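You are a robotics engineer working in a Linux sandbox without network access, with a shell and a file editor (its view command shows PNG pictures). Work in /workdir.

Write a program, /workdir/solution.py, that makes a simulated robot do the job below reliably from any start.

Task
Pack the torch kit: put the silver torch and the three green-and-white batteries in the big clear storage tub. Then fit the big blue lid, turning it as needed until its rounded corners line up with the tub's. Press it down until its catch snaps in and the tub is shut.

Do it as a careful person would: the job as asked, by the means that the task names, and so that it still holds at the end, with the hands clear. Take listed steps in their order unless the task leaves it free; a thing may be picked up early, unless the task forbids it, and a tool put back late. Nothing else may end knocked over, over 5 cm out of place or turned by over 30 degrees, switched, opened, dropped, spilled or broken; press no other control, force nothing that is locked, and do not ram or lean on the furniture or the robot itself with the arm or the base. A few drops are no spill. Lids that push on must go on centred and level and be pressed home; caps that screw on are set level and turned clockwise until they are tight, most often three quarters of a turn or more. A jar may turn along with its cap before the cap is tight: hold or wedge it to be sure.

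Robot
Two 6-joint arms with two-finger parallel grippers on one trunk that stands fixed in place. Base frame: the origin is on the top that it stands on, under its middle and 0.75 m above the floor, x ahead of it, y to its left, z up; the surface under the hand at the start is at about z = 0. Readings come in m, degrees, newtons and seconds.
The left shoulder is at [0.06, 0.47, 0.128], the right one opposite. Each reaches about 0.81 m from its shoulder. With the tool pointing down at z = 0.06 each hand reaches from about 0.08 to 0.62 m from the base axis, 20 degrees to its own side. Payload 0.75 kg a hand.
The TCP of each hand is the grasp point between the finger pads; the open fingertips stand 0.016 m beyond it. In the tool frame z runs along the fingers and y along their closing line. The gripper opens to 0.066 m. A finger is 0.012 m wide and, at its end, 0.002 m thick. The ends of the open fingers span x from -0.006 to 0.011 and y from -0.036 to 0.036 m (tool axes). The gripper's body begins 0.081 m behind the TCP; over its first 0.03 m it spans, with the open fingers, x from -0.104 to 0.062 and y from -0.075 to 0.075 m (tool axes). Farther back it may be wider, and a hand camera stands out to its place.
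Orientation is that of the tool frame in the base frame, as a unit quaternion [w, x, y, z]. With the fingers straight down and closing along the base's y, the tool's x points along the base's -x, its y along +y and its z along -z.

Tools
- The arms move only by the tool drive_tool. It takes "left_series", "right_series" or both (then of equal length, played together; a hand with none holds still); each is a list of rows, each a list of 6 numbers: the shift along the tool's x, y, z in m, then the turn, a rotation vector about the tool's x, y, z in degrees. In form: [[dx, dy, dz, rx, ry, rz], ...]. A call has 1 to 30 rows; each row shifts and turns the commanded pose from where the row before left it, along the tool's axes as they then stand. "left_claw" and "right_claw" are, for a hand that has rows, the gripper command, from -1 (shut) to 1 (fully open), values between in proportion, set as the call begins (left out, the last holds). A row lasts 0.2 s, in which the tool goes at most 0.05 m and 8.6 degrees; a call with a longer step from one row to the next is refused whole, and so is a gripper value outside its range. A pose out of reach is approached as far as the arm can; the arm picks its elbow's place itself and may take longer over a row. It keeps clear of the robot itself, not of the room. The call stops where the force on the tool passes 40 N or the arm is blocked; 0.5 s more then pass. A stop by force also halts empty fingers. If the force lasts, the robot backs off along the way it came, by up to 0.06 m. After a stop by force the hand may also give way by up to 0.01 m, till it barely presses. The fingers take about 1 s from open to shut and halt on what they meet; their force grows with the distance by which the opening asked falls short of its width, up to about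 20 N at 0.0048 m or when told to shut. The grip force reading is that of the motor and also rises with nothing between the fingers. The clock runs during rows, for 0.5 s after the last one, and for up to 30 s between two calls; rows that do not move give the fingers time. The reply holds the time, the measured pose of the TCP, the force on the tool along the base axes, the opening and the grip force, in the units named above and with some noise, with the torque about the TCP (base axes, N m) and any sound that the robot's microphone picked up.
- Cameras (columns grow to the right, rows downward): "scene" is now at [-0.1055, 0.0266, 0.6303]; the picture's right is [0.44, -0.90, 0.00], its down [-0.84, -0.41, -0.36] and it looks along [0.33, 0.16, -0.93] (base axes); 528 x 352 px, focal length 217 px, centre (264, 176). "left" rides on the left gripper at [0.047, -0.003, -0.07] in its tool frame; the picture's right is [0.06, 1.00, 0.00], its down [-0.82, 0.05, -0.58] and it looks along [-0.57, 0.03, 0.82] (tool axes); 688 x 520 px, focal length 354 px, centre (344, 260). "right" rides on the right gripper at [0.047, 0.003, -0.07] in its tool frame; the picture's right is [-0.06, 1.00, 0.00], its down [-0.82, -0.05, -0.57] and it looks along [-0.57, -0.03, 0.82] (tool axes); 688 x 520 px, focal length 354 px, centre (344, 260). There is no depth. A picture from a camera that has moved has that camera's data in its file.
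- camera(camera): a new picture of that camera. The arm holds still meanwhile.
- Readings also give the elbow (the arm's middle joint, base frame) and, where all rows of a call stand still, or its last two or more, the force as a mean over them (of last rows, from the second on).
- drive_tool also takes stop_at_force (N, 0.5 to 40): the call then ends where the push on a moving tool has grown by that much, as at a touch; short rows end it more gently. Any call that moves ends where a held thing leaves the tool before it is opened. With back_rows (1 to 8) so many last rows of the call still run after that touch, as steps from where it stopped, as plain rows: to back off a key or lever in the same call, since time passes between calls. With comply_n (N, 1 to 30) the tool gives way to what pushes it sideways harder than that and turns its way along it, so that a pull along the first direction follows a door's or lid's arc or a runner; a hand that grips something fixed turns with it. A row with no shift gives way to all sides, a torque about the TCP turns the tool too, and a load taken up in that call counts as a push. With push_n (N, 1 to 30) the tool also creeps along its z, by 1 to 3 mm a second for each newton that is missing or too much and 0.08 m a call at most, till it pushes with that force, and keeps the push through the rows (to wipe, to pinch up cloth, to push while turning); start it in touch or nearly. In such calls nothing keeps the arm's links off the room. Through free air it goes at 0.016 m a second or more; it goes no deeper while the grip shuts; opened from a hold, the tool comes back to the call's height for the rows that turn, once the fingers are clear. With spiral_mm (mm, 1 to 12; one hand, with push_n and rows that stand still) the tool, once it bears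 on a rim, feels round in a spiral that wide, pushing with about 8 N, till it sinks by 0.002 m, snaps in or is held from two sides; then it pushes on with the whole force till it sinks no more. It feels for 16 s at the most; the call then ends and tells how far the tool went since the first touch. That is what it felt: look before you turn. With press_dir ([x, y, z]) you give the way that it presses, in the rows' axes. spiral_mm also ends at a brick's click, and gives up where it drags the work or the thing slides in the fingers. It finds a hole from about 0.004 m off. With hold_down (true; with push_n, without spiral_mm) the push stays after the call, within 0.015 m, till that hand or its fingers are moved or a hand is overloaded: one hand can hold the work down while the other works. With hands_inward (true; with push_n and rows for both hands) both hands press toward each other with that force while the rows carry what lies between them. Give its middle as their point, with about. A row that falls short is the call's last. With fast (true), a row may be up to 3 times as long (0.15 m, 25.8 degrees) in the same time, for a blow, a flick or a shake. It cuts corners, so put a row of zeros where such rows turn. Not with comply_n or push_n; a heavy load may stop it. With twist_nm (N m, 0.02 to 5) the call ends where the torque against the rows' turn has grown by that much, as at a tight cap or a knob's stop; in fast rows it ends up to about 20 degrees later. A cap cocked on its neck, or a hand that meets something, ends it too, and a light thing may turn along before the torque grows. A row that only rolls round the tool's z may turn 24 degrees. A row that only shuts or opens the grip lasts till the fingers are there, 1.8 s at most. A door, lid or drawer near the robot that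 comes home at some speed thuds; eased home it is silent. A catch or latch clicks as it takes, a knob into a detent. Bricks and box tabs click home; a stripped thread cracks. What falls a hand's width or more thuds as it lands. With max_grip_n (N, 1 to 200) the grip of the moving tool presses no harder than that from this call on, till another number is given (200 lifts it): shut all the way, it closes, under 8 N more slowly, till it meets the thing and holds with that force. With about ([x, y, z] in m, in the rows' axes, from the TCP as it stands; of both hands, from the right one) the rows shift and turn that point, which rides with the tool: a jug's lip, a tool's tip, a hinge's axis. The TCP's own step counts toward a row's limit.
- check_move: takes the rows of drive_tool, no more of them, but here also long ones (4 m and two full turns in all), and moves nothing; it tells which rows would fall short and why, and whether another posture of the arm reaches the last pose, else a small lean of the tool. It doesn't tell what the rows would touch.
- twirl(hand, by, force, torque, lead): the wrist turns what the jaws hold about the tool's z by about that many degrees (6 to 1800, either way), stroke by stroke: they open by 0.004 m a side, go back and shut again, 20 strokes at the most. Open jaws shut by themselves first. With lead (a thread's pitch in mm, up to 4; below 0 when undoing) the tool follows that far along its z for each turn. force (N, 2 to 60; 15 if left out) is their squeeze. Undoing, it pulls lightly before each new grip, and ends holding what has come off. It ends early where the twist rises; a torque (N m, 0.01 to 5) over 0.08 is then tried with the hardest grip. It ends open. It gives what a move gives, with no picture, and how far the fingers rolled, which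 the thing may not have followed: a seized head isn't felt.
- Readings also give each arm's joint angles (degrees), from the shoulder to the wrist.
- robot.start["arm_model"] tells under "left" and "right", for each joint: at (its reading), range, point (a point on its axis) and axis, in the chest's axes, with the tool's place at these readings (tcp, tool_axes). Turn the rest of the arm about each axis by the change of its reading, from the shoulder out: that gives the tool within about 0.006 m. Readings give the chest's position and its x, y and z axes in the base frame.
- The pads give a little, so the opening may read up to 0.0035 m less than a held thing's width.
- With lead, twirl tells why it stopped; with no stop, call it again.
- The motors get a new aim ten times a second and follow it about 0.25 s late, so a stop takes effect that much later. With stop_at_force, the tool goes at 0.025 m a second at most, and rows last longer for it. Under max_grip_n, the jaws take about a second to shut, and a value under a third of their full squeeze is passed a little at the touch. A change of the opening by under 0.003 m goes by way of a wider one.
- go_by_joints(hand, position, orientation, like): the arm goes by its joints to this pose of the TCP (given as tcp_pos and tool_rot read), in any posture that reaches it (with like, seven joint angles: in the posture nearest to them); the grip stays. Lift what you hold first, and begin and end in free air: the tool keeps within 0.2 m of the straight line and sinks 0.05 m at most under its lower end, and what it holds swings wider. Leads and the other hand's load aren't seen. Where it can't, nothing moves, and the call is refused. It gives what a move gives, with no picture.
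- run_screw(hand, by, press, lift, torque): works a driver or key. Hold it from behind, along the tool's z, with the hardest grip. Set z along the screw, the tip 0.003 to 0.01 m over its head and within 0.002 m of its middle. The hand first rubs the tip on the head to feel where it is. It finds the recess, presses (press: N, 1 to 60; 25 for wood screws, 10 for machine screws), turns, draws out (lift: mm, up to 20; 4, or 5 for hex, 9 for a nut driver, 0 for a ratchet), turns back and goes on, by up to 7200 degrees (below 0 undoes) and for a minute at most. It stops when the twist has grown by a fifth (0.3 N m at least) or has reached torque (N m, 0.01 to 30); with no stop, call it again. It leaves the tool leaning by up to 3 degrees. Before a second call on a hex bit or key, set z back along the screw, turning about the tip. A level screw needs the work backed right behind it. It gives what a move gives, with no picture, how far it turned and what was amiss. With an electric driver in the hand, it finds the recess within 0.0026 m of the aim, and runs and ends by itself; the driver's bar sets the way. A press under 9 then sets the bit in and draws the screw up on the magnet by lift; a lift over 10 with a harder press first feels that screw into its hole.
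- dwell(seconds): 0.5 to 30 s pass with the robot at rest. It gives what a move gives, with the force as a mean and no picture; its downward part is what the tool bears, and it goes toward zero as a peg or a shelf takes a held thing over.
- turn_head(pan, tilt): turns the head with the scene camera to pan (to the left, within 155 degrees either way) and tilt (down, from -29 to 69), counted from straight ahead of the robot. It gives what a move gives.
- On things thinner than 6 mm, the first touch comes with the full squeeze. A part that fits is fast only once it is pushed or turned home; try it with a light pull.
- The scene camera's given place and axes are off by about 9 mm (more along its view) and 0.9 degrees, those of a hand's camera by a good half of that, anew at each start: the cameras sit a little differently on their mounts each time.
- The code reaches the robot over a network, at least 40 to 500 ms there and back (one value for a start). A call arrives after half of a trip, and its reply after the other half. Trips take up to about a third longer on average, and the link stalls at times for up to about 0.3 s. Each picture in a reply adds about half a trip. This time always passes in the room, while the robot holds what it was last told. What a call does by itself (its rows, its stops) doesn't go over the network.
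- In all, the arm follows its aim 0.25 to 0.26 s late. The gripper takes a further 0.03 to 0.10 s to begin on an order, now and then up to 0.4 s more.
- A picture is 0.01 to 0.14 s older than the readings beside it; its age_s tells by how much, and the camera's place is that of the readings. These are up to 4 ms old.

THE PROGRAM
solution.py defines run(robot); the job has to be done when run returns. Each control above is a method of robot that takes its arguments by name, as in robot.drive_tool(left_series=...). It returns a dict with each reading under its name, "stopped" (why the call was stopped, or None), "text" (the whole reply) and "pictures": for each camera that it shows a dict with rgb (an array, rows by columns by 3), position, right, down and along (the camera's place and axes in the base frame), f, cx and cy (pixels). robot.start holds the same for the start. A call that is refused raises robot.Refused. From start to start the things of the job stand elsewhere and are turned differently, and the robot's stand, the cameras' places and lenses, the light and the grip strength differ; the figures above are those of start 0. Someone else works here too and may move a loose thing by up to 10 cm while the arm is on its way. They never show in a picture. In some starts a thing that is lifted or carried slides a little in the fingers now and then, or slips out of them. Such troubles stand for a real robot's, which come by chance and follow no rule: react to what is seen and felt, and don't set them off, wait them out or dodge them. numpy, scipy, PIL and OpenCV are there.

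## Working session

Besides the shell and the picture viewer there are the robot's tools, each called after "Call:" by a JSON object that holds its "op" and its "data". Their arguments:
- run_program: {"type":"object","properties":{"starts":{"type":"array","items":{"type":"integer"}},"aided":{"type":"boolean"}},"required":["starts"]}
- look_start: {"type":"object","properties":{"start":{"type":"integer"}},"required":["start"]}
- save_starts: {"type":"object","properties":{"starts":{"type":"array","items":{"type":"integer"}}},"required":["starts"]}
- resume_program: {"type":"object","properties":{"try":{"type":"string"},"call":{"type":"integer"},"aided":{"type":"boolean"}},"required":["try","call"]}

Start 0 reads:
time_s: 0.0
left_tcp_pos: [0.3002, 0.4695, 0.326]
left_tool_rot: [-0.004, 0.001, 1.0, 0.001]
left_ft_force: [0.2, -0.1, 0.3]
left_ft_torque: [0.01, 0.0, 0.02]
left_width: 0.0661
left_gripper_force: 0.0
left_joint angles: [0.2, -19.3, 0.0, 90.9, -0.1, 108.8, 0.1]
left_elbow: [0.0163, 0.4687, 0.4293]
right_tcp_pos: [0.3024, -0.1839, 0.2953]
right_tool_rot: [-0.003, 0.0, 1.0, -0.004]
right_ft_force: [0.2, 0.3, 1.4]
right_ft_torque: [0.0, 0.02, -0.01]
right_width: 0.0658
right_gripper_force: 0.0
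right_joint angles: [49.7, 5.1, 0.0, 70.8, 0.0, 104.7, 49.6]
right_elbow: [0.1135, -0.4022, 0.4218]
chest position: [-0.0001, -0.0, 0.1281]
chest axes: [[1.0, -0.0002, 0.0], [0.0002, 1.0, 0.0], [0.0, 0.0, 1.0]]
head pan, tilt: [26.0, 68.8]
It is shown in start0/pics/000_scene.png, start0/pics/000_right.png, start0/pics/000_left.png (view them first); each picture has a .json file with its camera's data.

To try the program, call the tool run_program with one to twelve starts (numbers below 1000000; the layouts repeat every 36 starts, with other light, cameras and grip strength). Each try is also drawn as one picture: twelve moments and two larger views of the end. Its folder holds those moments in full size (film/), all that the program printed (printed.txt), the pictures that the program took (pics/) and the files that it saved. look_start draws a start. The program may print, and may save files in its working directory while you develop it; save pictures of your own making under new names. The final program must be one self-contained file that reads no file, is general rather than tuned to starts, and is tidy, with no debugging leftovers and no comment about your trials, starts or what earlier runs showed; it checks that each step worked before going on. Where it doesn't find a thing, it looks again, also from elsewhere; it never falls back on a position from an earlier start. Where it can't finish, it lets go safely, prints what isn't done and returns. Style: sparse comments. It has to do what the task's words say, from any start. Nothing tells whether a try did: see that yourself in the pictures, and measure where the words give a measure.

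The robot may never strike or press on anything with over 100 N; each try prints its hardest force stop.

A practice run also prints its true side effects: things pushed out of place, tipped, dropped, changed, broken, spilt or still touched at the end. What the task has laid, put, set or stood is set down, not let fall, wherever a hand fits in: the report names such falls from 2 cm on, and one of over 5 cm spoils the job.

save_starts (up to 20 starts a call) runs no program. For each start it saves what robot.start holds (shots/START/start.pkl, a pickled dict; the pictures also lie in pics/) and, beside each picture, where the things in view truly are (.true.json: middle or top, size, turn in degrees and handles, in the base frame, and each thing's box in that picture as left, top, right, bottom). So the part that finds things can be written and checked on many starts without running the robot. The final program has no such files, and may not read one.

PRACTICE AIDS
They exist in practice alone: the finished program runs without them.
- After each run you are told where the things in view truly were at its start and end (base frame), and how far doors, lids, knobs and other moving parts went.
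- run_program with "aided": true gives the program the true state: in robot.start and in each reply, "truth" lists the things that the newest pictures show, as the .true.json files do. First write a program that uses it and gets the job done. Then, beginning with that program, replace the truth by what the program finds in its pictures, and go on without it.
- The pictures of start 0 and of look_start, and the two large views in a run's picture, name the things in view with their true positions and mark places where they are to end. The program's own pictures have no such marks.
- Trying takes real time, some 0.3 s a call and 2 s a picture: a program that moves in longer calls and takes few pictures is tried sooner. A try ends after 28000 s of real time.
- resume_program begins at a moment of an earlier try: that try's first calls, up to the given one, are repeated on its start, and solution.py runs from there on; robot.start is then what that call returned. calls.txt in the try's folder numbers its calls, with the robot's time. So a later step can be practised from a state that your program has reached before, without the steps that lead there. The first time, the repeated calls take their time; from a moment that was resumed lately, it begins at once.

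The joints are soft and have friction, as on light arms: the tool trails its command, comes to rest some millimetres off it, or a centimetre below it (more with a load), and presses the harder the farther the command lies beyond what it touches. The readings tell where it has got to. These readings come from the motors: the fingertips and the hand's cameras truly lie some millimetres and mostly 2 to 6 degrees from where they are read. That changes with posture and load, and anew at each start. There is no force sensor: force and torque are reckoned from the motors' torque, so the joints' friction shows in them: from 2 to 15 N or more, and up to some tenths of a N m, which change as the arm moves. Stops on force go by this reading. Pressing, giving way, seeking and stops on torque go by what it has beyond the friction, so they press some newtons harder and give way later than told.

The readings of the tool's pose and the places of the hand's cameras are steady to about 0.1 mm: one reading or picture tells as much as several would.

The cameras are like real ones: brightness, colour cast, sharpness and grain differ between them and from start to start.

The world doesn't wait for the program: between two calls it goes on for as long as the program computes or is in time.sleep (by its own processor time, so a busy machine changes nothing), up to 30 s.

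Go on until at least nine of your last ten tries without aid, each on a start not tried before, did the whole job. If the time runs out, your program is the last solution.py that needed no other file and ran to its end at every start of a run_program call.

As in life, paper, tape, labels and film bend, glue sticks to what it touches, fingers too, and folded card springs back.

```bash
cd /workdir; ls -laR . | head -50; cat start0/pics/*.json; nproc; free -g; python3 -c "import cv2, numpy, scipy; print(cv2.__version__, numpy.__version__, scipy.__version__)"
```

```text
.:
total 16
drwxr-xr-x  4 agent agent 4096 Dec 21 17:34 .
drwxr-xr-x 22 root  root  4096 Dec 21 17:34 ..
drwxr-xr-x  2 agent agent 4096 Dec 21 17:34 pics
drwxr-xr-x  3 agent agent 4096 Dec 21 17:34 start0

./pics:
total 8
drwxr-xr-x 2 agent agent 4096 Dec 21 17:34 .
drwxr-xr-x 4 agent agent 4096 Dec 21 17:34 ..

./start0:
total 12
drwxr-xr-x 3 agent agent 4096 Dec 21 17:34 .
drwxr-xr-x 4 agent agent 4096 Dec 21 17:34 ..
drwxr-xr-x 2 agent agent 4096 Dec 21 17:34 pics

./start0/pics:
total 1012
drwxr-xr-x 2 agent agent   4096 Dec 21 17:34 .
drwxr-xr-x 3 agent agent   4096 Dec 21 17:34 ..
-rw-r--r-- 1 agent agent    197 Jan  1  1970 000_left.json
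-rw-r--r-- 1 agent agent 367694 Jan  1  1970 000_left.png
-rw-r--r-- 1 agent agent    199 Jan  1  1970 000_right.json
-rw-r--r-- 1 agent agent 378604 Jan  1  1970 000_right.png
-rw-r--r-- 1 agent agent    197 Jan  1  1970 000_scene.json
-rw-r--r-- 1 agent agent 262833 Jan  1  1970 000_scene.png
{"position": [0.2527, 0.4662, 0.3968], "right": [-0.0584, 0.9983, 0.003], "down": [0.8204, 0.0463, 0.5699], "along": [0.5688, 0.0358, -0.8216], "f": 354.4, "cx": 344.0, "cy": 260.0, "age_s": 0.034}{"position": [0.2563, -0.1803, 0.3654], "right": [0.0598, 0.9982, -0.0055], "down": [0.8197, -0.0459, 0.5709], "along": [0.5696, -0.0387, -0.821], "f": 354.4, "cx": 344.0, "cy": 260.0, "age_s": 0.03}{"position": [-0.1055, 0.0266, 0.6303], "right": [0.4379, -0.899, 0.0], "down": [-0.8379, -0.4082, -0.3624], "along": [0.3258, 0.1587, -0.932], "f": 217.4, "cx": 264.0, "cy": 176.0, "age_s": 0.044}2
               total        used        free      shared  buff/cache   available
Mem:               3           0           3           0           0           3
Swap:              0           0           0
4.12.0 2.3.5 1.16.1
```

View /workdir/start0/pics/000_scene.png

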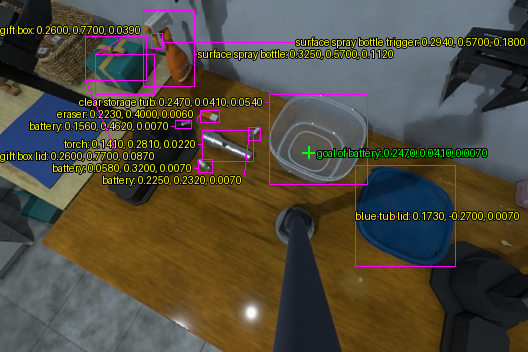

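View /workdir/start0/pics/000_right.png

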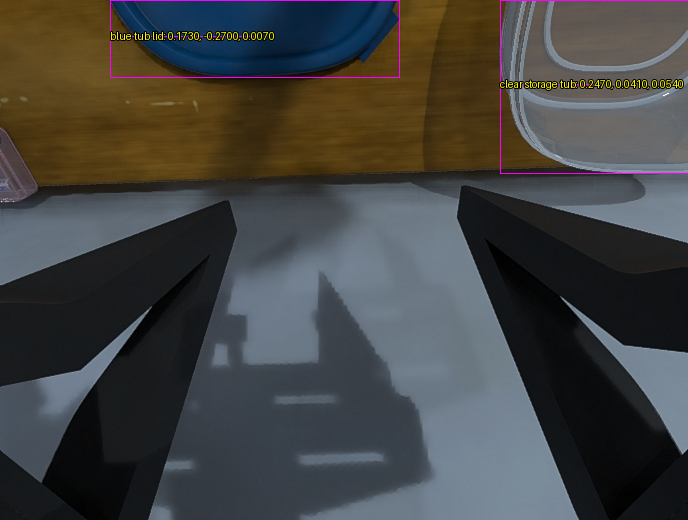

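View /workdir/start0/pics/000_left.png

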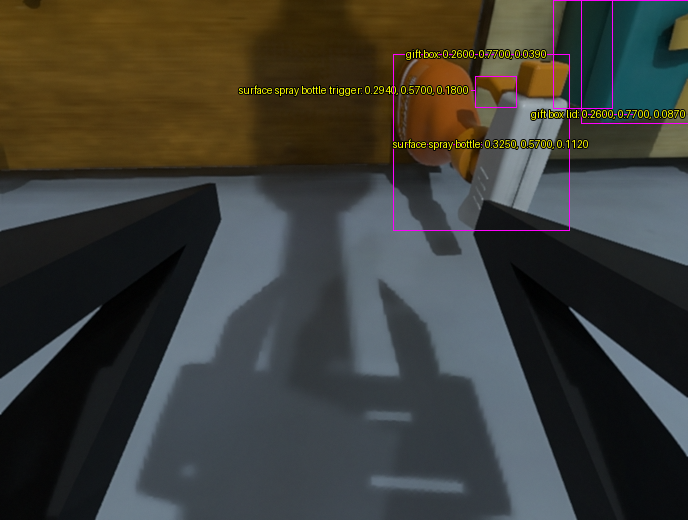

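Call:
{"op": "save_starts", "data": {"starts": [0,1,2,3,4,5,6,7,8,9,10,11,12,13,14,15,16,17]}}

```text
shots/0: start.pkl, pics/000_scene.true.json, pics/000_right.true.json, pics/000_left.true.json
shots/1: start.pkl, pics/000_scene.true.json, pics/000_right.true.json, pics/000_left.true.json
shots/2: start.pkl, pics/000_scene.true.json, pics/000_right.true.json, pics/000_left.true.json
shots/3: start.pkl, pics/000_scene.true.json, pics/000_right.true.json, pics/000_left.true.json
shots/4: start.pkl, pics/000_scene.true.json, pics/000_right.true.json, pics/000_left.true.json
shots/5: start.pkl, pics/000_scene.true.json, pics/000_right.true.json, pics/000_left.true.json
shots/6: start.pkl, pics/000_scene.true.json, pics/000_right.true.json, pics/000_left.true.json
shots/7: start.pkl, pics/000_scene.true.json, pics/000_right.true.json, pics/000_left.true.json
shots/8: start.pkl, pics/000_scene.true.json, pics/000_right.true.json, pics/000_left.true.json
shots/9: start.pkl, pics/000_scene.true.json, pics/000_right.true.json, pics/000_left.true.json
shots/10: start.pkl, pics/000_scene.true.json, pics/000_right.true.json, pics/000_left.true.json
shots/11: start.pkl, pics/000_scene.true.json, pics/000_right.true.json, pics/000_left.true.json
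start 12: the simulator could not run this start; take another
shots/13: start.pkl, pics/000_scene.true.json, pics/000_right.true.json, pics/000_left.true.json
shots/14: start.pkl, pics/000_scene.true.json, pics/000_right.true.json, pics/000_left.true.json
shots/15: start.pkl, pics/000_scene.true.json, pics/000_right.true.json, pics/000_left.true.json
shots/16: start.pkl, pics/000_scene.true.json, pics/000_right.true.json, pics/000_left.true.json
shots/17: start.pkl, pics/000_scene.true.json, pics/000_right.true.json, pics/000_left.true.json
```

```bash
cd /workdir; ls -R shots/0; cat shots/0/pics/000_scene.true.json; python3 -c "
import pickle
d=pickle.load(open('shots/0/start.pkl','rb'))
for k,v in d.items():
    if k=='pictures':
        for c,p in v.items(): print(c,{a:(b if a!='rgb' else b.shape) for a,b in p.items()})
    else: print(k,repr(v))
"
```

```text
shots/0:
pics
start.pkl

shots/0/pics:
000_left.json
000_left.png
000_left.true.json
000_right.json
000_right.png
000_right.true.json
000_scene.json
000_scene.png
000_scene.true.json
{"time_s": 0.0, "things": [{"name": "torch", "centre": [0.141, 0.281, 0.022], "size": [0.167, 0.044, 0.044], "yaw": 89.0, "tilt": 0, "foot_top_z": [0.0, 0.044], "handles": [[0.141, 0.258, 0.018]], "box": [202, 130, 253, 161]}, {"name": "clear storage tub", "centre": [0.247, 0.041, 0.054], "size": [0.241, 0.241, 0.108], "yaw": -93.0, "tilt": 0, "foot_top_z": [0.0, 0.109], "box": [269, 94, 367, 184]}, {"name": "battery", "centre": [0.058, 0.32, 0.007], "size": [0.05, 0.014, 0.014], "yaw": -109.0, "tilt": 0, "foot_top_z": [0.0, 0.014], "box": [198, 159, 212, 172]}, {"name": "battery", "centre": [0.225, 0.232, 0.007], "size": [0.05, 0.014, 0.014], "yaw": 167.0, "tilt": 0, "foot_top_z": [0.0, 0.014], "box": [248, 127, 260, 140]}, {"name":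 "battery", "centre": [0.156, 0.462, 0.007], "size": [0.05, 0.014, 0.014], "yaw": 139.0, "tilt": 0, "foot_top_z": [0.0, 0.014], "box": [175, 120, 191, 128]}, {"name": "surface spray bottle trigger", "centre": [0.294, 0.57, 0.18], "handles": [[0.288, 0.57, 0.175]], "moves": "turns", "axis": [0.0, -1.0, 0.0], "pivot": [0.299, 0.57, 0.203], "now": -0.0, "shut_open": [0.0, 20.0], "box": [151, 33, 162, 48]}, {"name": "surface spray bottle", "centre": [0.325, 0.57, 0.112], "size": [0.099, 0.052, 0.225], "yaw": 0.0, "tilt": 0, "foot_top_z": [0.0, 0.225], "box": [143, 10, 194, 86]}, {"name": "blue tub lid", "centre": [0.173, -0.27, 0.007], "size": [0.257, 0.257, 0.014], "yaw": -90.0, "tilt": 0, "foot_top_z": [0.0, 0.014], "box": [355, 165, 455, 266]}, {"name": "eraser", "centre": [0.223, 0.4, 0.006], "size": [0.062, 0.022, 0.012], "yaw": -90.0, "tilt": 0, "foot_top_z": [0.0, 0.012], "box": [200, 110, 219, 122]}, {"name": "gift box lid", "centre": [0.26, 0.77, 0.087], "size": [0.139, 0.139, 0.052], "yaw": -84.0, "tilt": 0, "foot_top_z": [0.061, 0.113], "box": [85, 36, 146, 80]}, {"name": "gift box", "centre": [0.26, 0.77, 0.039], "size": [0.131, 0.131, 0.097], "yaw": -84.0, "tilt": 0, "foot_top_z": [-0.01, 0.087], "box": [95, 54, 154, 94]}]}stopped None
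text 'time_s: 0.0\nleft_tcp_pos: [0.3002, 0.4695, 0.326]\nleft_tool_rot: [-0.004, 0.001, 1.0, 0.001]\nleft_ft_force: [0.2, -0.1, 0.3]\nleft_ft_torque: [0.01, 0.0, 0.02]\nleft_width: 0.0661\nleft_gripper_force: 0.0\nleft_joint angles: [0.2, -19.3, 0.0, 90.9, -0.1, 108.8, 0.1]\nleft_elbow: [0.0163, 0.4687, 0.4293]\nright_tcp_pos: [0.3024, -0.1839, 0.2953]\nright_tool_rot: [-0.003, 0.0, 1.0, -0.004]\nright_ft_force: [0.2, 0.3, 1.4]\nright_ft_torque: [0.0, 0.02, -0.01]\nright_width: 0.0658\nright_gripper_force: 0.0\nright_joint angles: [49.7, 5.1, 0.0, 70.8, 0.0, 104.7, 49.6]\nright_elbow: [0.1135, -0.4022, 0.4218]\nchest position: [-0.0001, -0.0, 0.1281]\nchest axes: [[1.0, -0.0002, 0.0], [0.0002, 1.0, 0.0], [0.0, 0.0, 1.0]]\nhead pan, tilt: [26.0, 68.8]'
time_s 0.0
left_tcp_pos [0.3002, 0.4695, 0.326]
left_tool_rot [-0.004, 0.001, 1.0, 0.001]
left_ft_force [0.2, -0.1, 0.3]
left_ft_torque [0.01, 0.0, 0.02]
left_width 0.0661
left_gripper_force 0.0
left_joint angles [0.2, -19.3, 0.0, 90.9, -0.1, 108.8, 0.1]
left_elbow [0.0163, 0.4687, 0.4293]
right_tcp_pos [0.3024, -0.1839, 0.2953]
right_tool_rot [-0.003, 0.0, 1.0, -0.004]
right_ft_force [0.2, 0.3, 1.4]
right_ft_torque [0.0, 0.02, -0.01]
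right_width 0.0658
right_gripper_force 0.0
right_joint angles [49.7, 5.1, 0.0, 70.8, 0.0, 104.7, 49.6]
right_elbow [0.1135, -0.4022, 0.4218]
chest position [-0.0001, -0.0, 0.1281]
chest axes [[1.0, -0.0002, 0.0], [0.0002, 1.0, 0.0], [0.0, 0.0, 1.0]]
head pan, tilt [26.0, 68.8]
scene {'position': array([-0.1055,  0.0266,  0.6303]), 'right': array([ 0.4379, -0.899 ,  0.    ]), 'down': array([-0.8379, -0.4082, -0.3624]), 'along': array([ 0.3258,  0.1587, -0.932 ]), 'f': 217.4, 'cx': 264.0, 'cy': 176.0, 'age_s': 0.044, 'rgb': (352, 528, 3)}
right {'position': array([ 0.2563, -0.1803,  0.3654]), 'right': array([ 0.0598,  0.9982, -0.0055]), 'down': array([ 0.8197, -0.0459,  0.5709]), 'along': array([ 0.5696, -0.0387, -0.821 ]), 'f': 354.4, 'cx': 344.0, 'cy': 260.0, 'age_s': 0.03, 'rgb': (520, 688, 3)}
left {'position': array([0.2527, 0.4662, 0.3968]), 'right': array([-0.0584,  0.9983,  0.003 ]), 'down': array([0.8204, 0.0463, 0.5699]), 'along': array([ 0.5688,  0.0358, -0.8216]), 'f': 354.4, 'cx': 344.0, 'cy': 260.0, 'age_s': 0.034, 'rgb': (520, 688, 3)}
arm_model {'left': {'at': [0.16, -19.3, 0.0, 90.9, -0.08, 108.85, 0.05], 'range': [[-175.0, 175.0], [-104.0, 70.0], [0.0, 0.0], [2.0, 178.0], [-175.0, 175.0], [-105.0, 126.0], [-175.0, 175.0]], 'point': [[0.06, 0.47, -0.048], [0.06, 0.47, 0.0], [0.06, 0.47, 0.0], [0.017, 0.4701, 0.3029], [0.2068, 0.4696, 0.366], [0.3017, 0.4693, 0.3976], [0.3009, 0.4695, 0.2928]], 'axis': [[0.0, 0.0, -1.0], [0.0029, 1.0, 0.0], [0.0, 0.0, 0.0], [0.0029, 1.0, 0.0], [-0.9488, 0.0027, -0.3158], [0.0024, 1.0, 0.0014], [0.0077, -0.0014, 1.0]], 'slides': [False, False, False, False, False, False, False], 'tcp': [0.3002, 0.4696, 0.1979], 'tool_axes': [[-1.0, 0.0007, 0.0069], [0.0007, 1.0, 0.0014], [-0.0069, 0.0014, -1.0]]}, 'right': {'at': [49.72, 5.09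, 0.0, 70.76, 0.05, 104.7, 49.65], 'range': [[-175.0, 175.0], [-104.0, 70.0], [0.0, 0.0], [2.0, 178.0], [-175.0, 175.0], [-105.0, 126.0], [-175.0, 175.0]], 'point': [[0.06, -0.47, -0.048], [0.06, -0.47, 0.0], [0.06, -0.47, 0.0], [0.1155, -0.4045, 0.2936], [0.2409, -0.2565, 0.3425], [0.3036, -0.1825, 0.3669], [0.3029, -0.1832, 0.2622]], 'axis': [[0.0, 0.0, 1.0], [-0.7629, 0.6465, 0.0], [0.0, 0.0, 0.0], [-0.7629, 0.6465, 0.0], [0.6269, 0.7397, 0.2446], [-0.763, 0.6464, 0.0008], [-0.0067, -0.0067, -1.0]], 'slides': [False, False, False, False, False, False, False], 'tcp': [0.3024, -0.1839, 0.1672], 'tool_axes': [[-1.0, -0.0006, 0.0059], [-0.0007, 1.0, -0.0067], [-0.0059, -0.0067, -1.0]]}}
```

Call:
{"op": "save_starts", "data": {"starts": [18,19,20,21,22,23,24,25,26,27,28,29,30,31,32,33,34,35,48]}}

```text
shots/18: start.pkl, pics/000_scene.true.json, pics/000_right.true.json, pics/000_left.true.json
shots/19: start.pkl, pics/000_scene.true.json, pics/000_right.true.json, pics/000_left.true.json
shots/20: start.pkl, pics/000_scene.true.json, pics/000_right.true.json, pics/000_left.true.json
shots/21: start.pkl, pics/000_scene.true.json, pics/000_right.true.json, pics/000_left.true.json
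shots/22: start.pkl, pics/000_scene.true.json, pics/000_right.true.json, pics/000_left.true.json
shots/23: start.pkl, pics/000_scene.true.json, pics/000_right.true.json, pics/000_left.true.json
shots/24: start.pkl, pics/000_scene.true.json, pics/000_right.true.json, pics/000_left.true.json
shots/25: start.pkl, pics/000_scene.true.json, pics/000_right.true.json, pics/000_left.true.json
shots/26: start.pkl, pics/000_scene.true.json, pics/000_right.true.json, pics/000_left.true.json
shots/27: start.pkl, pics/000_scene.true.json, pics/000_right.true.json, pics/000_left.true.json
shots/28: start.pkl, pics/000_scene.true.json, pics/000_right.true.json, pics/000_left.true.json
shots/29: start.pkl, pics/000_scene.true.json, pics/000_right.true.json, pics/000_left.true.json
shots/30: start.pkl, pics/000_scene.true.json, pics/000_right.true.json, pics/000_left.true.json
shots/31: start.pkl, pics/000_scene.true.json, pics/000_right.true.json, pics/000_left.true.json
shots/32: start.pkl, pics/000_scene.true.json, pics/000_right.true.json, pics/000_left.true.json
shots/33: start.pkl, pics/000_scene.true.json, pics/000_right.true.json, pics/000_left.true.json
shots/34: start.pkl, pics/000_scene.true.json, pics/000_right.true.json, pics/000_left.true.json
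shots/35: start.pkl, pics/000_scene.true.json, pics/000_right.true.json, pics/000_left.true.json
shots/48: start.pkl, pics/000_scene.true.json, pics/000_right.true.json, pics/000_left.true.json
```

```bash
cd /workdir; mkdir -p dev; cat > dev/ov.py <<'E'
import pickle, json, glob, os, numpy as np, cv2
S=sorted(int(s) for s in os.listdir('shots'))
ims=[]
for s in S:
    d=pickle.load(open(f'shots/{s}/start.pkl','rb'))
    th={}
    print('---',s,'L',d['left_tcp_pos'],'R',d['right_tcp_pos'],'head',d['head pan, tilt'],'chest',d['chest position'],'cam',d['pictures']['scene']['position'],d['pictures']['scene']['f'],d['pictures']['left']['f'], d['pictures']['scene']['rgb'].shape)
    seen=set()
    for c in ['scene','left','right']:
        for t in json.load(open(f'shots/{s}/pics/000_{c}.true.json'))['things']:
            k=(t['name'],tuple(t['centre']))
            if k in seen: continue
            seen.add(k)
            if 'size' in t: print('   ',c[0],t['name'],t['centre'],t.get('size'),t.get('yaw'),t.get('tilt'))
    im=d['pictures']['scene']['rgb'][:,:,::-1].copy()
    cv2.putText(im,str(s),(5,25),0,0.9,(0,255,255),2)
    ims.append(im)
for i in range(0,len(ims),9):
    g=ims[i:i+9]
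    while len(g)<9: g.append(np.zeros_like(ims[0]))
    cv2.imwrite(f'dev/ov{i//9}.png',np.vstack([np.hstack(g[j:j+3]) for j in (0,3,6)]))
E
python3 dev/ov.py > dev/ov.txt; head -150 dev/ov.txt
```

```text
--- 0 L [0.3002, 0.4695, 0.326] R [0.3024, -0.1839, 0.2953] head [26.0, 68.8] chest [-0.0001, -0.0, 0.1281] cam [-0.1055  0.0266  0.6303] 217.4 354.4 (352, 528, 3)
    s torch [0.141, 0.281, 0.022] [0.167, 0.044, 0.044] 89.0 0
    s clear storage tub [0.247, 0.041, 0.054] [0.241, 0.241, 0.108] -93.0 0
    s battery [0.058, 0.32, 0.007] [0.05, 0.014, 0.014] -109.0 0
    s battery [0.225, 0.232, 0.007] [0.05, 0.014, 0.014] 167.0 0
    s battery [0.156, 0.462, 0.007] [0.05, 0.014, 0.014] 139.0 0
    s surface spray bottle [0.325, 0.57, 0.112] [0.099, 0.052, 0.225] 0.0 0
    s blue tub lid [0.173, -0.27, 0.007] [0.257, 0.257, 0.014] -90.0 0
    s eraser [0.223, 0.4, 0.006] [0.062, 0.022, 0.012] -90.0 0
    s gift box lid [0.26, 0.77, 0.087] [0.139, 0.139, 0.052] -84.0 0
    s gift box [0.26, 0.77, 0.039] [0.131, 0.131, 0.097] -84.0 0
--- 1 L [0.2648, 0.1185, 0.295] R [0.2629, -0.1213, 0.295] head [11.7, 62.0] chest [0.0001, -0.0, 0.128] cam [-0.0912  0.0143  0.6379] 206.1 354.4 (352, 528, 3)
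    s torch [0.231, 0.256, 0.022] [0.167, 0.044, 0.044] -16.0 0
    s clear storage tub [0.191, 0.07, 0.054] [0.241, 0.241, 0.108] -90.0 0
    s battery [0.047, 0.389, 0.007] [0.05, 0.014, 0.014] 8.0 0
    s battery [0.309, 0.468, 0.007] [0.05, 0.014, 0.014] -41.0 0
    s battery [0.184, 0.393, 0.007] [0.05, 0.014, 0.014] 54.0 0
    s blue tub lid [0.191, -0.22, 0.007] [0.257, 0.257, 0.014] -90.0 0
    s eraser [0.241, 0.45, 0.006] [0.062, 0.022, 0.012] -90.0 0
--- 2 L [0.2622, 0.3264, 0.296] R [0.3003, -0.4699, 0.326] head [21.0, 64.8] chest [-0.0001, 0.0001, 0.1282] cam [-0.098   0.0238  0.6346] 209.5 354.4 (352, 528, 3)
    s torch [0.25, 0.295, 0.022] [0.167, 0.044, 0.044] -103.0 0
    s clear storage tub [0.29, 0.069, 0.054] [0.241, 0.241, 0.108] -90.0 0
    s battery [0.167, 0.317, 0.007] [0.05, 0.014, 0.014] -136.0 0
    s battery [0.37, 0.333, 0.007] [0.05, 0.014, 0.014] -126.0 0
    s battery [0.196, 0.455, 0.007] [0.05, 0.014, 0.014] -127.0 0
    s eraser [0.34, 0.449, 0.006] [0.062, 0.022, 0.012] -90.0 0
    s surface spray bottle [0.325, 0.57, 0.112] [0.099, 0.052, 0.225] 0.0 0
    s battery [0.345, -0.588, 0.011] [0.05, 0.014, 0.014] -90.0 0
    s battery [0.396, -0.598, 0.011] [0.05, 0.014, 0.014] -89.0 0
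    s pink battery box [0.37, -0.609, 0.011] [0.109, 0.076, 0.021] -90.0 0
    s battery [0.369, -0.635, 0.011] [0.05, 0.014, 0.014] -93.0 0
    s blue tub lid [0.29, -0.221, 0.007] [0.257, 0.257, 0.014] -90.0 0
--- 3 L [0.2612, 0.1263, 0.2946] R [0.2658, -0.1157, 0.2947] head [-7.9, 61.0] chest [-0.0, 0.0, 0.128] cam [-0.089  -0.0098  0.6393] 274.5 354.4 (352, 528, 3)
    s torch [0.239, 0.113, 0.022] [0.167, 0.044, 0.044] 95.0 0
    s clear storage tub [0.29, -0.117, 0.054] [0.241, 0.241, 0.108] -90.0 0
    s battery [0.168, 0.061, 0.007] [0.05, 0.014, 0.014] -150.0 0
    s battery [0.295, 0.214, 0.007] [0.05, 0.014, 0.014] -78.0 0
    s battery [0.252, 0.302, 0.007] [0.05, 0.014, 0.014] 87.0 0
    s eraser [0.34, 0.263, 0.006] [0.062, 0.022, 0.012] -90.0 0
    s blue tub lid [0.29, -0.407, 0.007] [0.257, 0.257, 0.014] -90.0 0
--- 4 L [0.3009, 0.4702, 0.3265] R [0.2764, -0.2212, 0.2961] head [24.9, 63.1] chest [-0.0001, -0.0, 0.1279] cam [-0.0977  0.0289  0.6367] 210.2 354.4 (352, 528, 3)
    s torch [0.174, 0.22, 0.022] [0.167, 0.044, 0.044] -90.0 0
    s clear storage tub [0.184, 0.02, 0.054] [0.241, 0.241, 0.108] -90.0 0
    s battery [0.074, 0.186, 0.007] [0.05, 0.014, 0.014] -155.0 0
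    s battery [0.253, 0.333, 0.007] [0.05, 0.014, 0.014] -20.0 0
    s battery [-0.001, 0.387, 0.007] [0.05, 0.014, 0.014] 116.0 0
    s surface spray bottle [0.325, 0.57, 0.112] [0.099, 0.052, 0.225] 0.0 0
    s blue tub lid [0.184, -0.27, 0.007] [0.257, 0.257, 0.014] -90.0 0
    s eraser [0.234, 0.4, 0.006] [0.062, 0.022, 0.012] -90.0 0
    s gift box lid [0.26, 0.77, 0.087] [0.139, 0.139, 0.052] -84.0 0
    s gift box [0.26, 0.77, 0.039] [0.131, 0.131, 0.097] -84.0 0
--- 5 L [0.228, 0.6419, 0.326] R [0.2277, -0.6429, 0.3259] head [19.2, 63.6] chest [-0.0, 0.0001, 0.128] cam [-0.0957  0.0224  0.636 ] 255.8 354.4 (352, 528, 3)
    s torch [0.25, 0.284, 0.022] [0.167, 0.044, 0.044] 63.0 0
    s clear storage tub [0.24, 0.062, 0.054] [0.241, 0.241, 0.108] -90.0 0
    s battery [0.096, 0.374, 0.007] [0.05, 0.014, 0.014] 59.0 0
    s battery [0.145, 0.337, 0.007] [0.05, 0.014, 0.014] -82.0 0
    s battery [0.16, 0.449, 0.007] [0.05, 0.014, 0.014] 52.0 0
    s surface spray bottle [0.275, 0.57, 0.112] [0.099, 0.052, 0.225] 0.0 0
    s gift box lid [0.21, 0.77, 0.087] [0.139, 0.139, 0.052] -84.0 0
    s battery [0.295, -0.588, 0.011] [0.05, 0.014, 0.014] -90.0 0
    s battery [0.319, -0.635, 0.011] [0.05, 0.014, 0.014] -93.0 0
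    s gift box [0.21, 0.77, 0.039] [0.131, 0.131, 0.097] -84.0 0
    s pink battery box [0.32, -0.609, 0.011] [0.109, 0.076, 0.021] -90.0 0
    s battery [0.346, -0.598, 0.011] [0.05, 0.014, 0.014] -89.0 0
    s eraser [0.29, 0.442, 0.006] [0.062, 0.022, 0.012] -90.0 0
--- 6 L [0.2853, 0.2108, 0.2957] R [0.2816, -0.0694, 0.2934] head [-2.0, 61.4] chest [0.0001, 0.0001, 0.1282] cam [-0.0888 -0.0025  0.6387] 259.0 354.4 (352, 528, 3)
    s torch [0.231, 0.139, 0.022] [0.167, 0.044, 0.044] 47.0 0
    s clear storage tub [0.29, -0.08, 0.054] [0.241, 0.241, 0.108] -90.0 0
    s battery [0.108, 0.202, 0.007] [0.05, 0.014, 0.014] -67.0 0
    s battery [0.271, 0.286, 0.007] [0.05, 0.014, 0.014] 160.0 0
    s battery [0.17, 0.259, 0.007] [0.05, 0.014, 0.014] -30.0 0
    s eraser [0.34, 0.3, 0.006] [0.062, 0.022, 0.012] -90.0 0
    s surface spray bottle [0.325, 0.57, 0.112] [0.099, 0.052, 0.225] 0.0 0
    s blue tub lid [0.29, -0.37, 0.007] [0.257, 0.257, 0.014] -90.0 0
--- 7 L [0.281, 0.2159, 0.3312] R [0.2851, -0.0529, 0.2945] head [12.2, 53.5] chest [-0.0001, -0.0001, 0.1279] cam [-0.0805  0.0172  0.6493] 206.9 354.4 (352, 528, 3)
    s torch [0.317, 0.338, 0.022] [0.167, 0.044, 0.044] 178.0 0
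    s clear storage tub [0.29, 0.141, 0.054] [0.241, 0.241, 0.108] -90.0 0
    s battery [0.169, 0.376, 0.007] [0.05, 0.014, 0.014] -152.0 0
    s battery [0.296, 0.456, 0.007] [0.05, 0.014, 0.014] -167.0 0
    s battery [0.172, 0.544, 0.007] [0.05, 0.014, 0.014] 29.0 0
    s blue tub lid [0.29, -0.149, 0.007] [0.257, 0.257, 0.014] -90.0 0
--- 8 L [0.2335, 0.2663, 0.3651] R [0.2277, -0.6424, 0.3266] head [16.9, 57.3] chest [0.0001, 0.0001, 0.128] cam [-0.0867  0.0223  0.644 ] 264.6 354.4 (352, 528, 3)
    s torch [0.101, 0.228, 0.022] [0.167, 0.044, 0.044] -2.0 0
    s clear storage tub [0.209, 0.023, 0.054] [0.241, 0.241, 0.108] -88.0 0
    s battery [0.041, 0.334, 0.007] [0.05, 0.014, 0.014] -16.0 0
    s battery [0.318, 0.194, 0.007] [0.05, 0.014, 0.014] -35.0 0
    s battery [0.237, 0.409, 0.007] [0.05, 0.014, 0.014] 114.0 0
    s battery [0.295, -0.638, 0.011] [0.05, 0.014, 0.014] -90.0 0
    s battery [0.319, -0.685, 0.011] [0.05, 0.014, 0.014] -93.0 0
    s pink battery box [0.32, -0.659, 0.011] [0.109, 0.076, 0.021] -90.0 0
    s battery [0.346, -0.648, 0.011] [0.05, 0.014, 0.014] -89.0 0
    s surface spray bottle [0.272, 0.519, 0.112] [0.099, 0.052, 0.225] 2.0 0
    s eraser [0.29, 0.396, 0.006] [0.062, 0.022, 0.012] -90.0 0
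--- 9 L [0.2735, 0.3488, 0.2965] R [0.2999, -0.4696, 0.3262] head [18.6, 63.4] chest [0.0001, -0.0001, 0.1281] cam [-0.0953  0.0218  0.6363] 257.3 354.4 (352, 528, 3)
    s torch [0.202, 0.192, 0.022] [0.167, 0.044, 0.044] -10.0 0
    s clear storage tub [0.207, 0.008, 0.054] [0.241, 0.241, 0.108] 176.0 0
    s battery [0.051, 0.336, 0.007] [0.05, 0.014, 0.014] -51.0 0
    s battery [0.29, 0.338, 0.007] [0.05, 0.014, 0.014] -108.0 0
    s battery [0.172, 0.355, 0.007] [0.05, 0.014, 0.014] -168.0 0
    s eraser [0.238, 0.4, 0.006] [0.062, 0.022, 0.012] -90.0 0
    s surface spray bottle [0.325, 0.57, 0.112] [0.099, 0.052, 0.225] 0.0 0
    s battery [0.345, -0.588, 0.011] [0.05, 0.014, 0.014] -90.0 0
    s battery [0.396, -0.598, 0.011] [0.05, 0.014, 0.014] -89.0 0
    s pink battery box [0.37, -0.609, 0.011] [0.109, 0.076, 0.021] -90.0 0
    s battery [0.369, -0.635, 0.011] [0.05, 0.014, 0.014] -93.0 0
    s blue tub lid [0.188, -0.27, 0.007] [0.257, 0.257, 0.014] -90.0 0
--- 10 L [0.2685, 0.1099, 0.295] R [0.2695, -0.1069, 0.2948] head [-4.0, 56.9] chest [0.0, -0.0001, 0.128] cam [-0.0832 -0.0054  0.6446] 224.8 354.4 (352, 528, 3)
    s torch [0.246, 0.054, 0.022] [0.167, 0.044, 0.044] 171.0 0
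    s clear storage tub [0.29, -0.116, 0.054] [0.241, 0.241, 0.108] -90.0 0
    s battery [0.293, 0.26, 0.007] [0.05, 0.014, 0.014] -135.0 0
    s battery [0.216, 0.132, 0.007] [0.05, 0.014, 0.014] -160.0 0
    s battery [0.38, 0.178, 0.007] [0.05, 0.014, 0.014] 47.0 0
    s eraser [0.34, 0.264, 0.006] [0.062, 0.022, 0.012] -90.0 0
    s blue tub lid [0.29, -0.406, 0.007] [0.257, 0.257, 0.014] -90.0 0
--- 11 L [0.2599, 0.1288, 0.2947] R [0.2726, -0.0997, 0.2941] head [11.1, 64.2] chest [-0.0001, 0.0001, 0.1279] cam [-0.094   0.013   0.6354] 234.6 354.4 (352, 528, 3)
    s torch [0.19, 0.288, 0.022] [0.167, 0.044, 0.044] -15.0 0
    s clear storage tub [0.223, 0.107, 0.054] [0.241, 0.241, 0.108] 180.0 0
    s battery [0.14, 0.388, 0.007] [0.05, 0.014, 0.014] 37.0 0
    s battery [0.341, 0.261, 0.007] [0.05, 0.014, 0.014] -6.0 0
    s battery [0.264, 0.434, 0.007] [0.05, 0.014, 0.014] -53.0 0
    s blue tub lid [0.29, -0.232, 0.007] [0.257, 0.257, 0.014] -90.0 0
    s eraser [0.34, 0.438, 0.006] [0.062, 0.022, 0.012] -90.0 0
--- 13 L [0.3008, 0.4703, 0.3261] R [0.2968, -0.1938, 0.2957] head [18.9, 57.3] chest [-0.0, 0.0, 0.128] cam [-0.0876  0.0248  0.644 ] 233.6 354.4 (352, 528, 3)
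    s torch [0.173, 0.197, 0.022] [0.167, 0.044, 0.044] 13.0 0
    s clear storage tub [0.185, 0.02, 0.054] [0.241, 0.241, 0.108] -90.0 0
    s battery [0.041, 0.272, 0.007] [0.05, 0.014, 0.014] 18.0 0
    s battery [0.153, 0.427, 0.007] [0.05, 0.014, 0.014] 67.0 0
    s battery [0.282, 0.308, 0.007] [0.05, 0.014, 0.014] -100.0 0
    s surface spray bottle [0.325, 0.57, 0.112] [0.099, 0.052, 0.225] 0.0 0
    s blue tub lid [0.185, -0.27, 0.007] [0.257, 0.257, 0.014] -90.0 0
    s eraser [0.235, 0.4, 0.006] [0.062, 0.022, 0.012] -90.0 0
    s gift box lid [0.26, 0.77, 0.087] [0.139, 0.139, 0.052] -84.0 0
    s gift box [0.26, 0.77, 0.039] [0.131, 0.131, 0.097] -84.0 0
--- 14 L [0.295, 0.1964, 0.2948] R [0.2773, -0.0855, 0.2947] head [-7.2, 57.5] chest [-0.0, -0.0001, 0.128] cam [-0.0843 -0.0096  0.6438] 225.0 354.4 (352, 528, 3)
    s torch [0.255, 0.118, 0.022] [0.167, 0.044, 0.044] 6.0 0
    s clear storage tub [0.29, -0.057, 0.054] [0.241, 0.241, 0.108] -90.0 0
    s battery [0.122, 0.157, 0.007] [0.05, 0.014, 0.014] -40.0 0
    s battery [0.182, 0.262, 0.007] [0.05, 0.014, 0.014] 118.0 0
    s battery [0.216, 0.337, 0.007] [0.05, 0.014, 0.014] 59.0 0
    s eraser [0.34, 0.323, 0.006] [0.062, 0.022, 0.012] -90.0 0
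    s blue tub lid [0.29, -0.347, 0.007] [0.257, 0.257, 0.014] -90.0 0
--- 15 L [0.3087, 0.2827, 0.2963] R [0.285, -0.0541, 0.2938] head [6.1, 58.8] chest [0.0001, -0.0001, 0.1281] cam [-0.0858  0.008   0.642 ] 235.1 354.4 (352, 528, 3)
    s torch [0.305, 0.153, 0.022] [0.167, 0.044, 0.044] 170.0 0
    s clear storage tub [0.256, -0.03, 0.054] [0.241, 0.241, 0.108] -90.0 0
    s battery [0.18, 0.214, 0.007] [0.05, 0.014, 0.014] -66.0 0
    s battery [0.35, 0.277, 0.007] [0.05, 0.014, 0.014] 110.0 0
    s battery [0.127, 0.258, 0.007] [0.05, 0.014, 0.014] -127.0 0
    s eraser [0.306, 0.35, 0.006] [0.062, 0.022, 0.012] -90.0 0
    s surface spray bottle [0.325, 0.52, 0.112] [0.099, 0.052, 0.225] 0.0 0
    s blue tub lid [0.256, -0.32, 0.007] [0.257, 0.257, 0.014] -90.0 0
```

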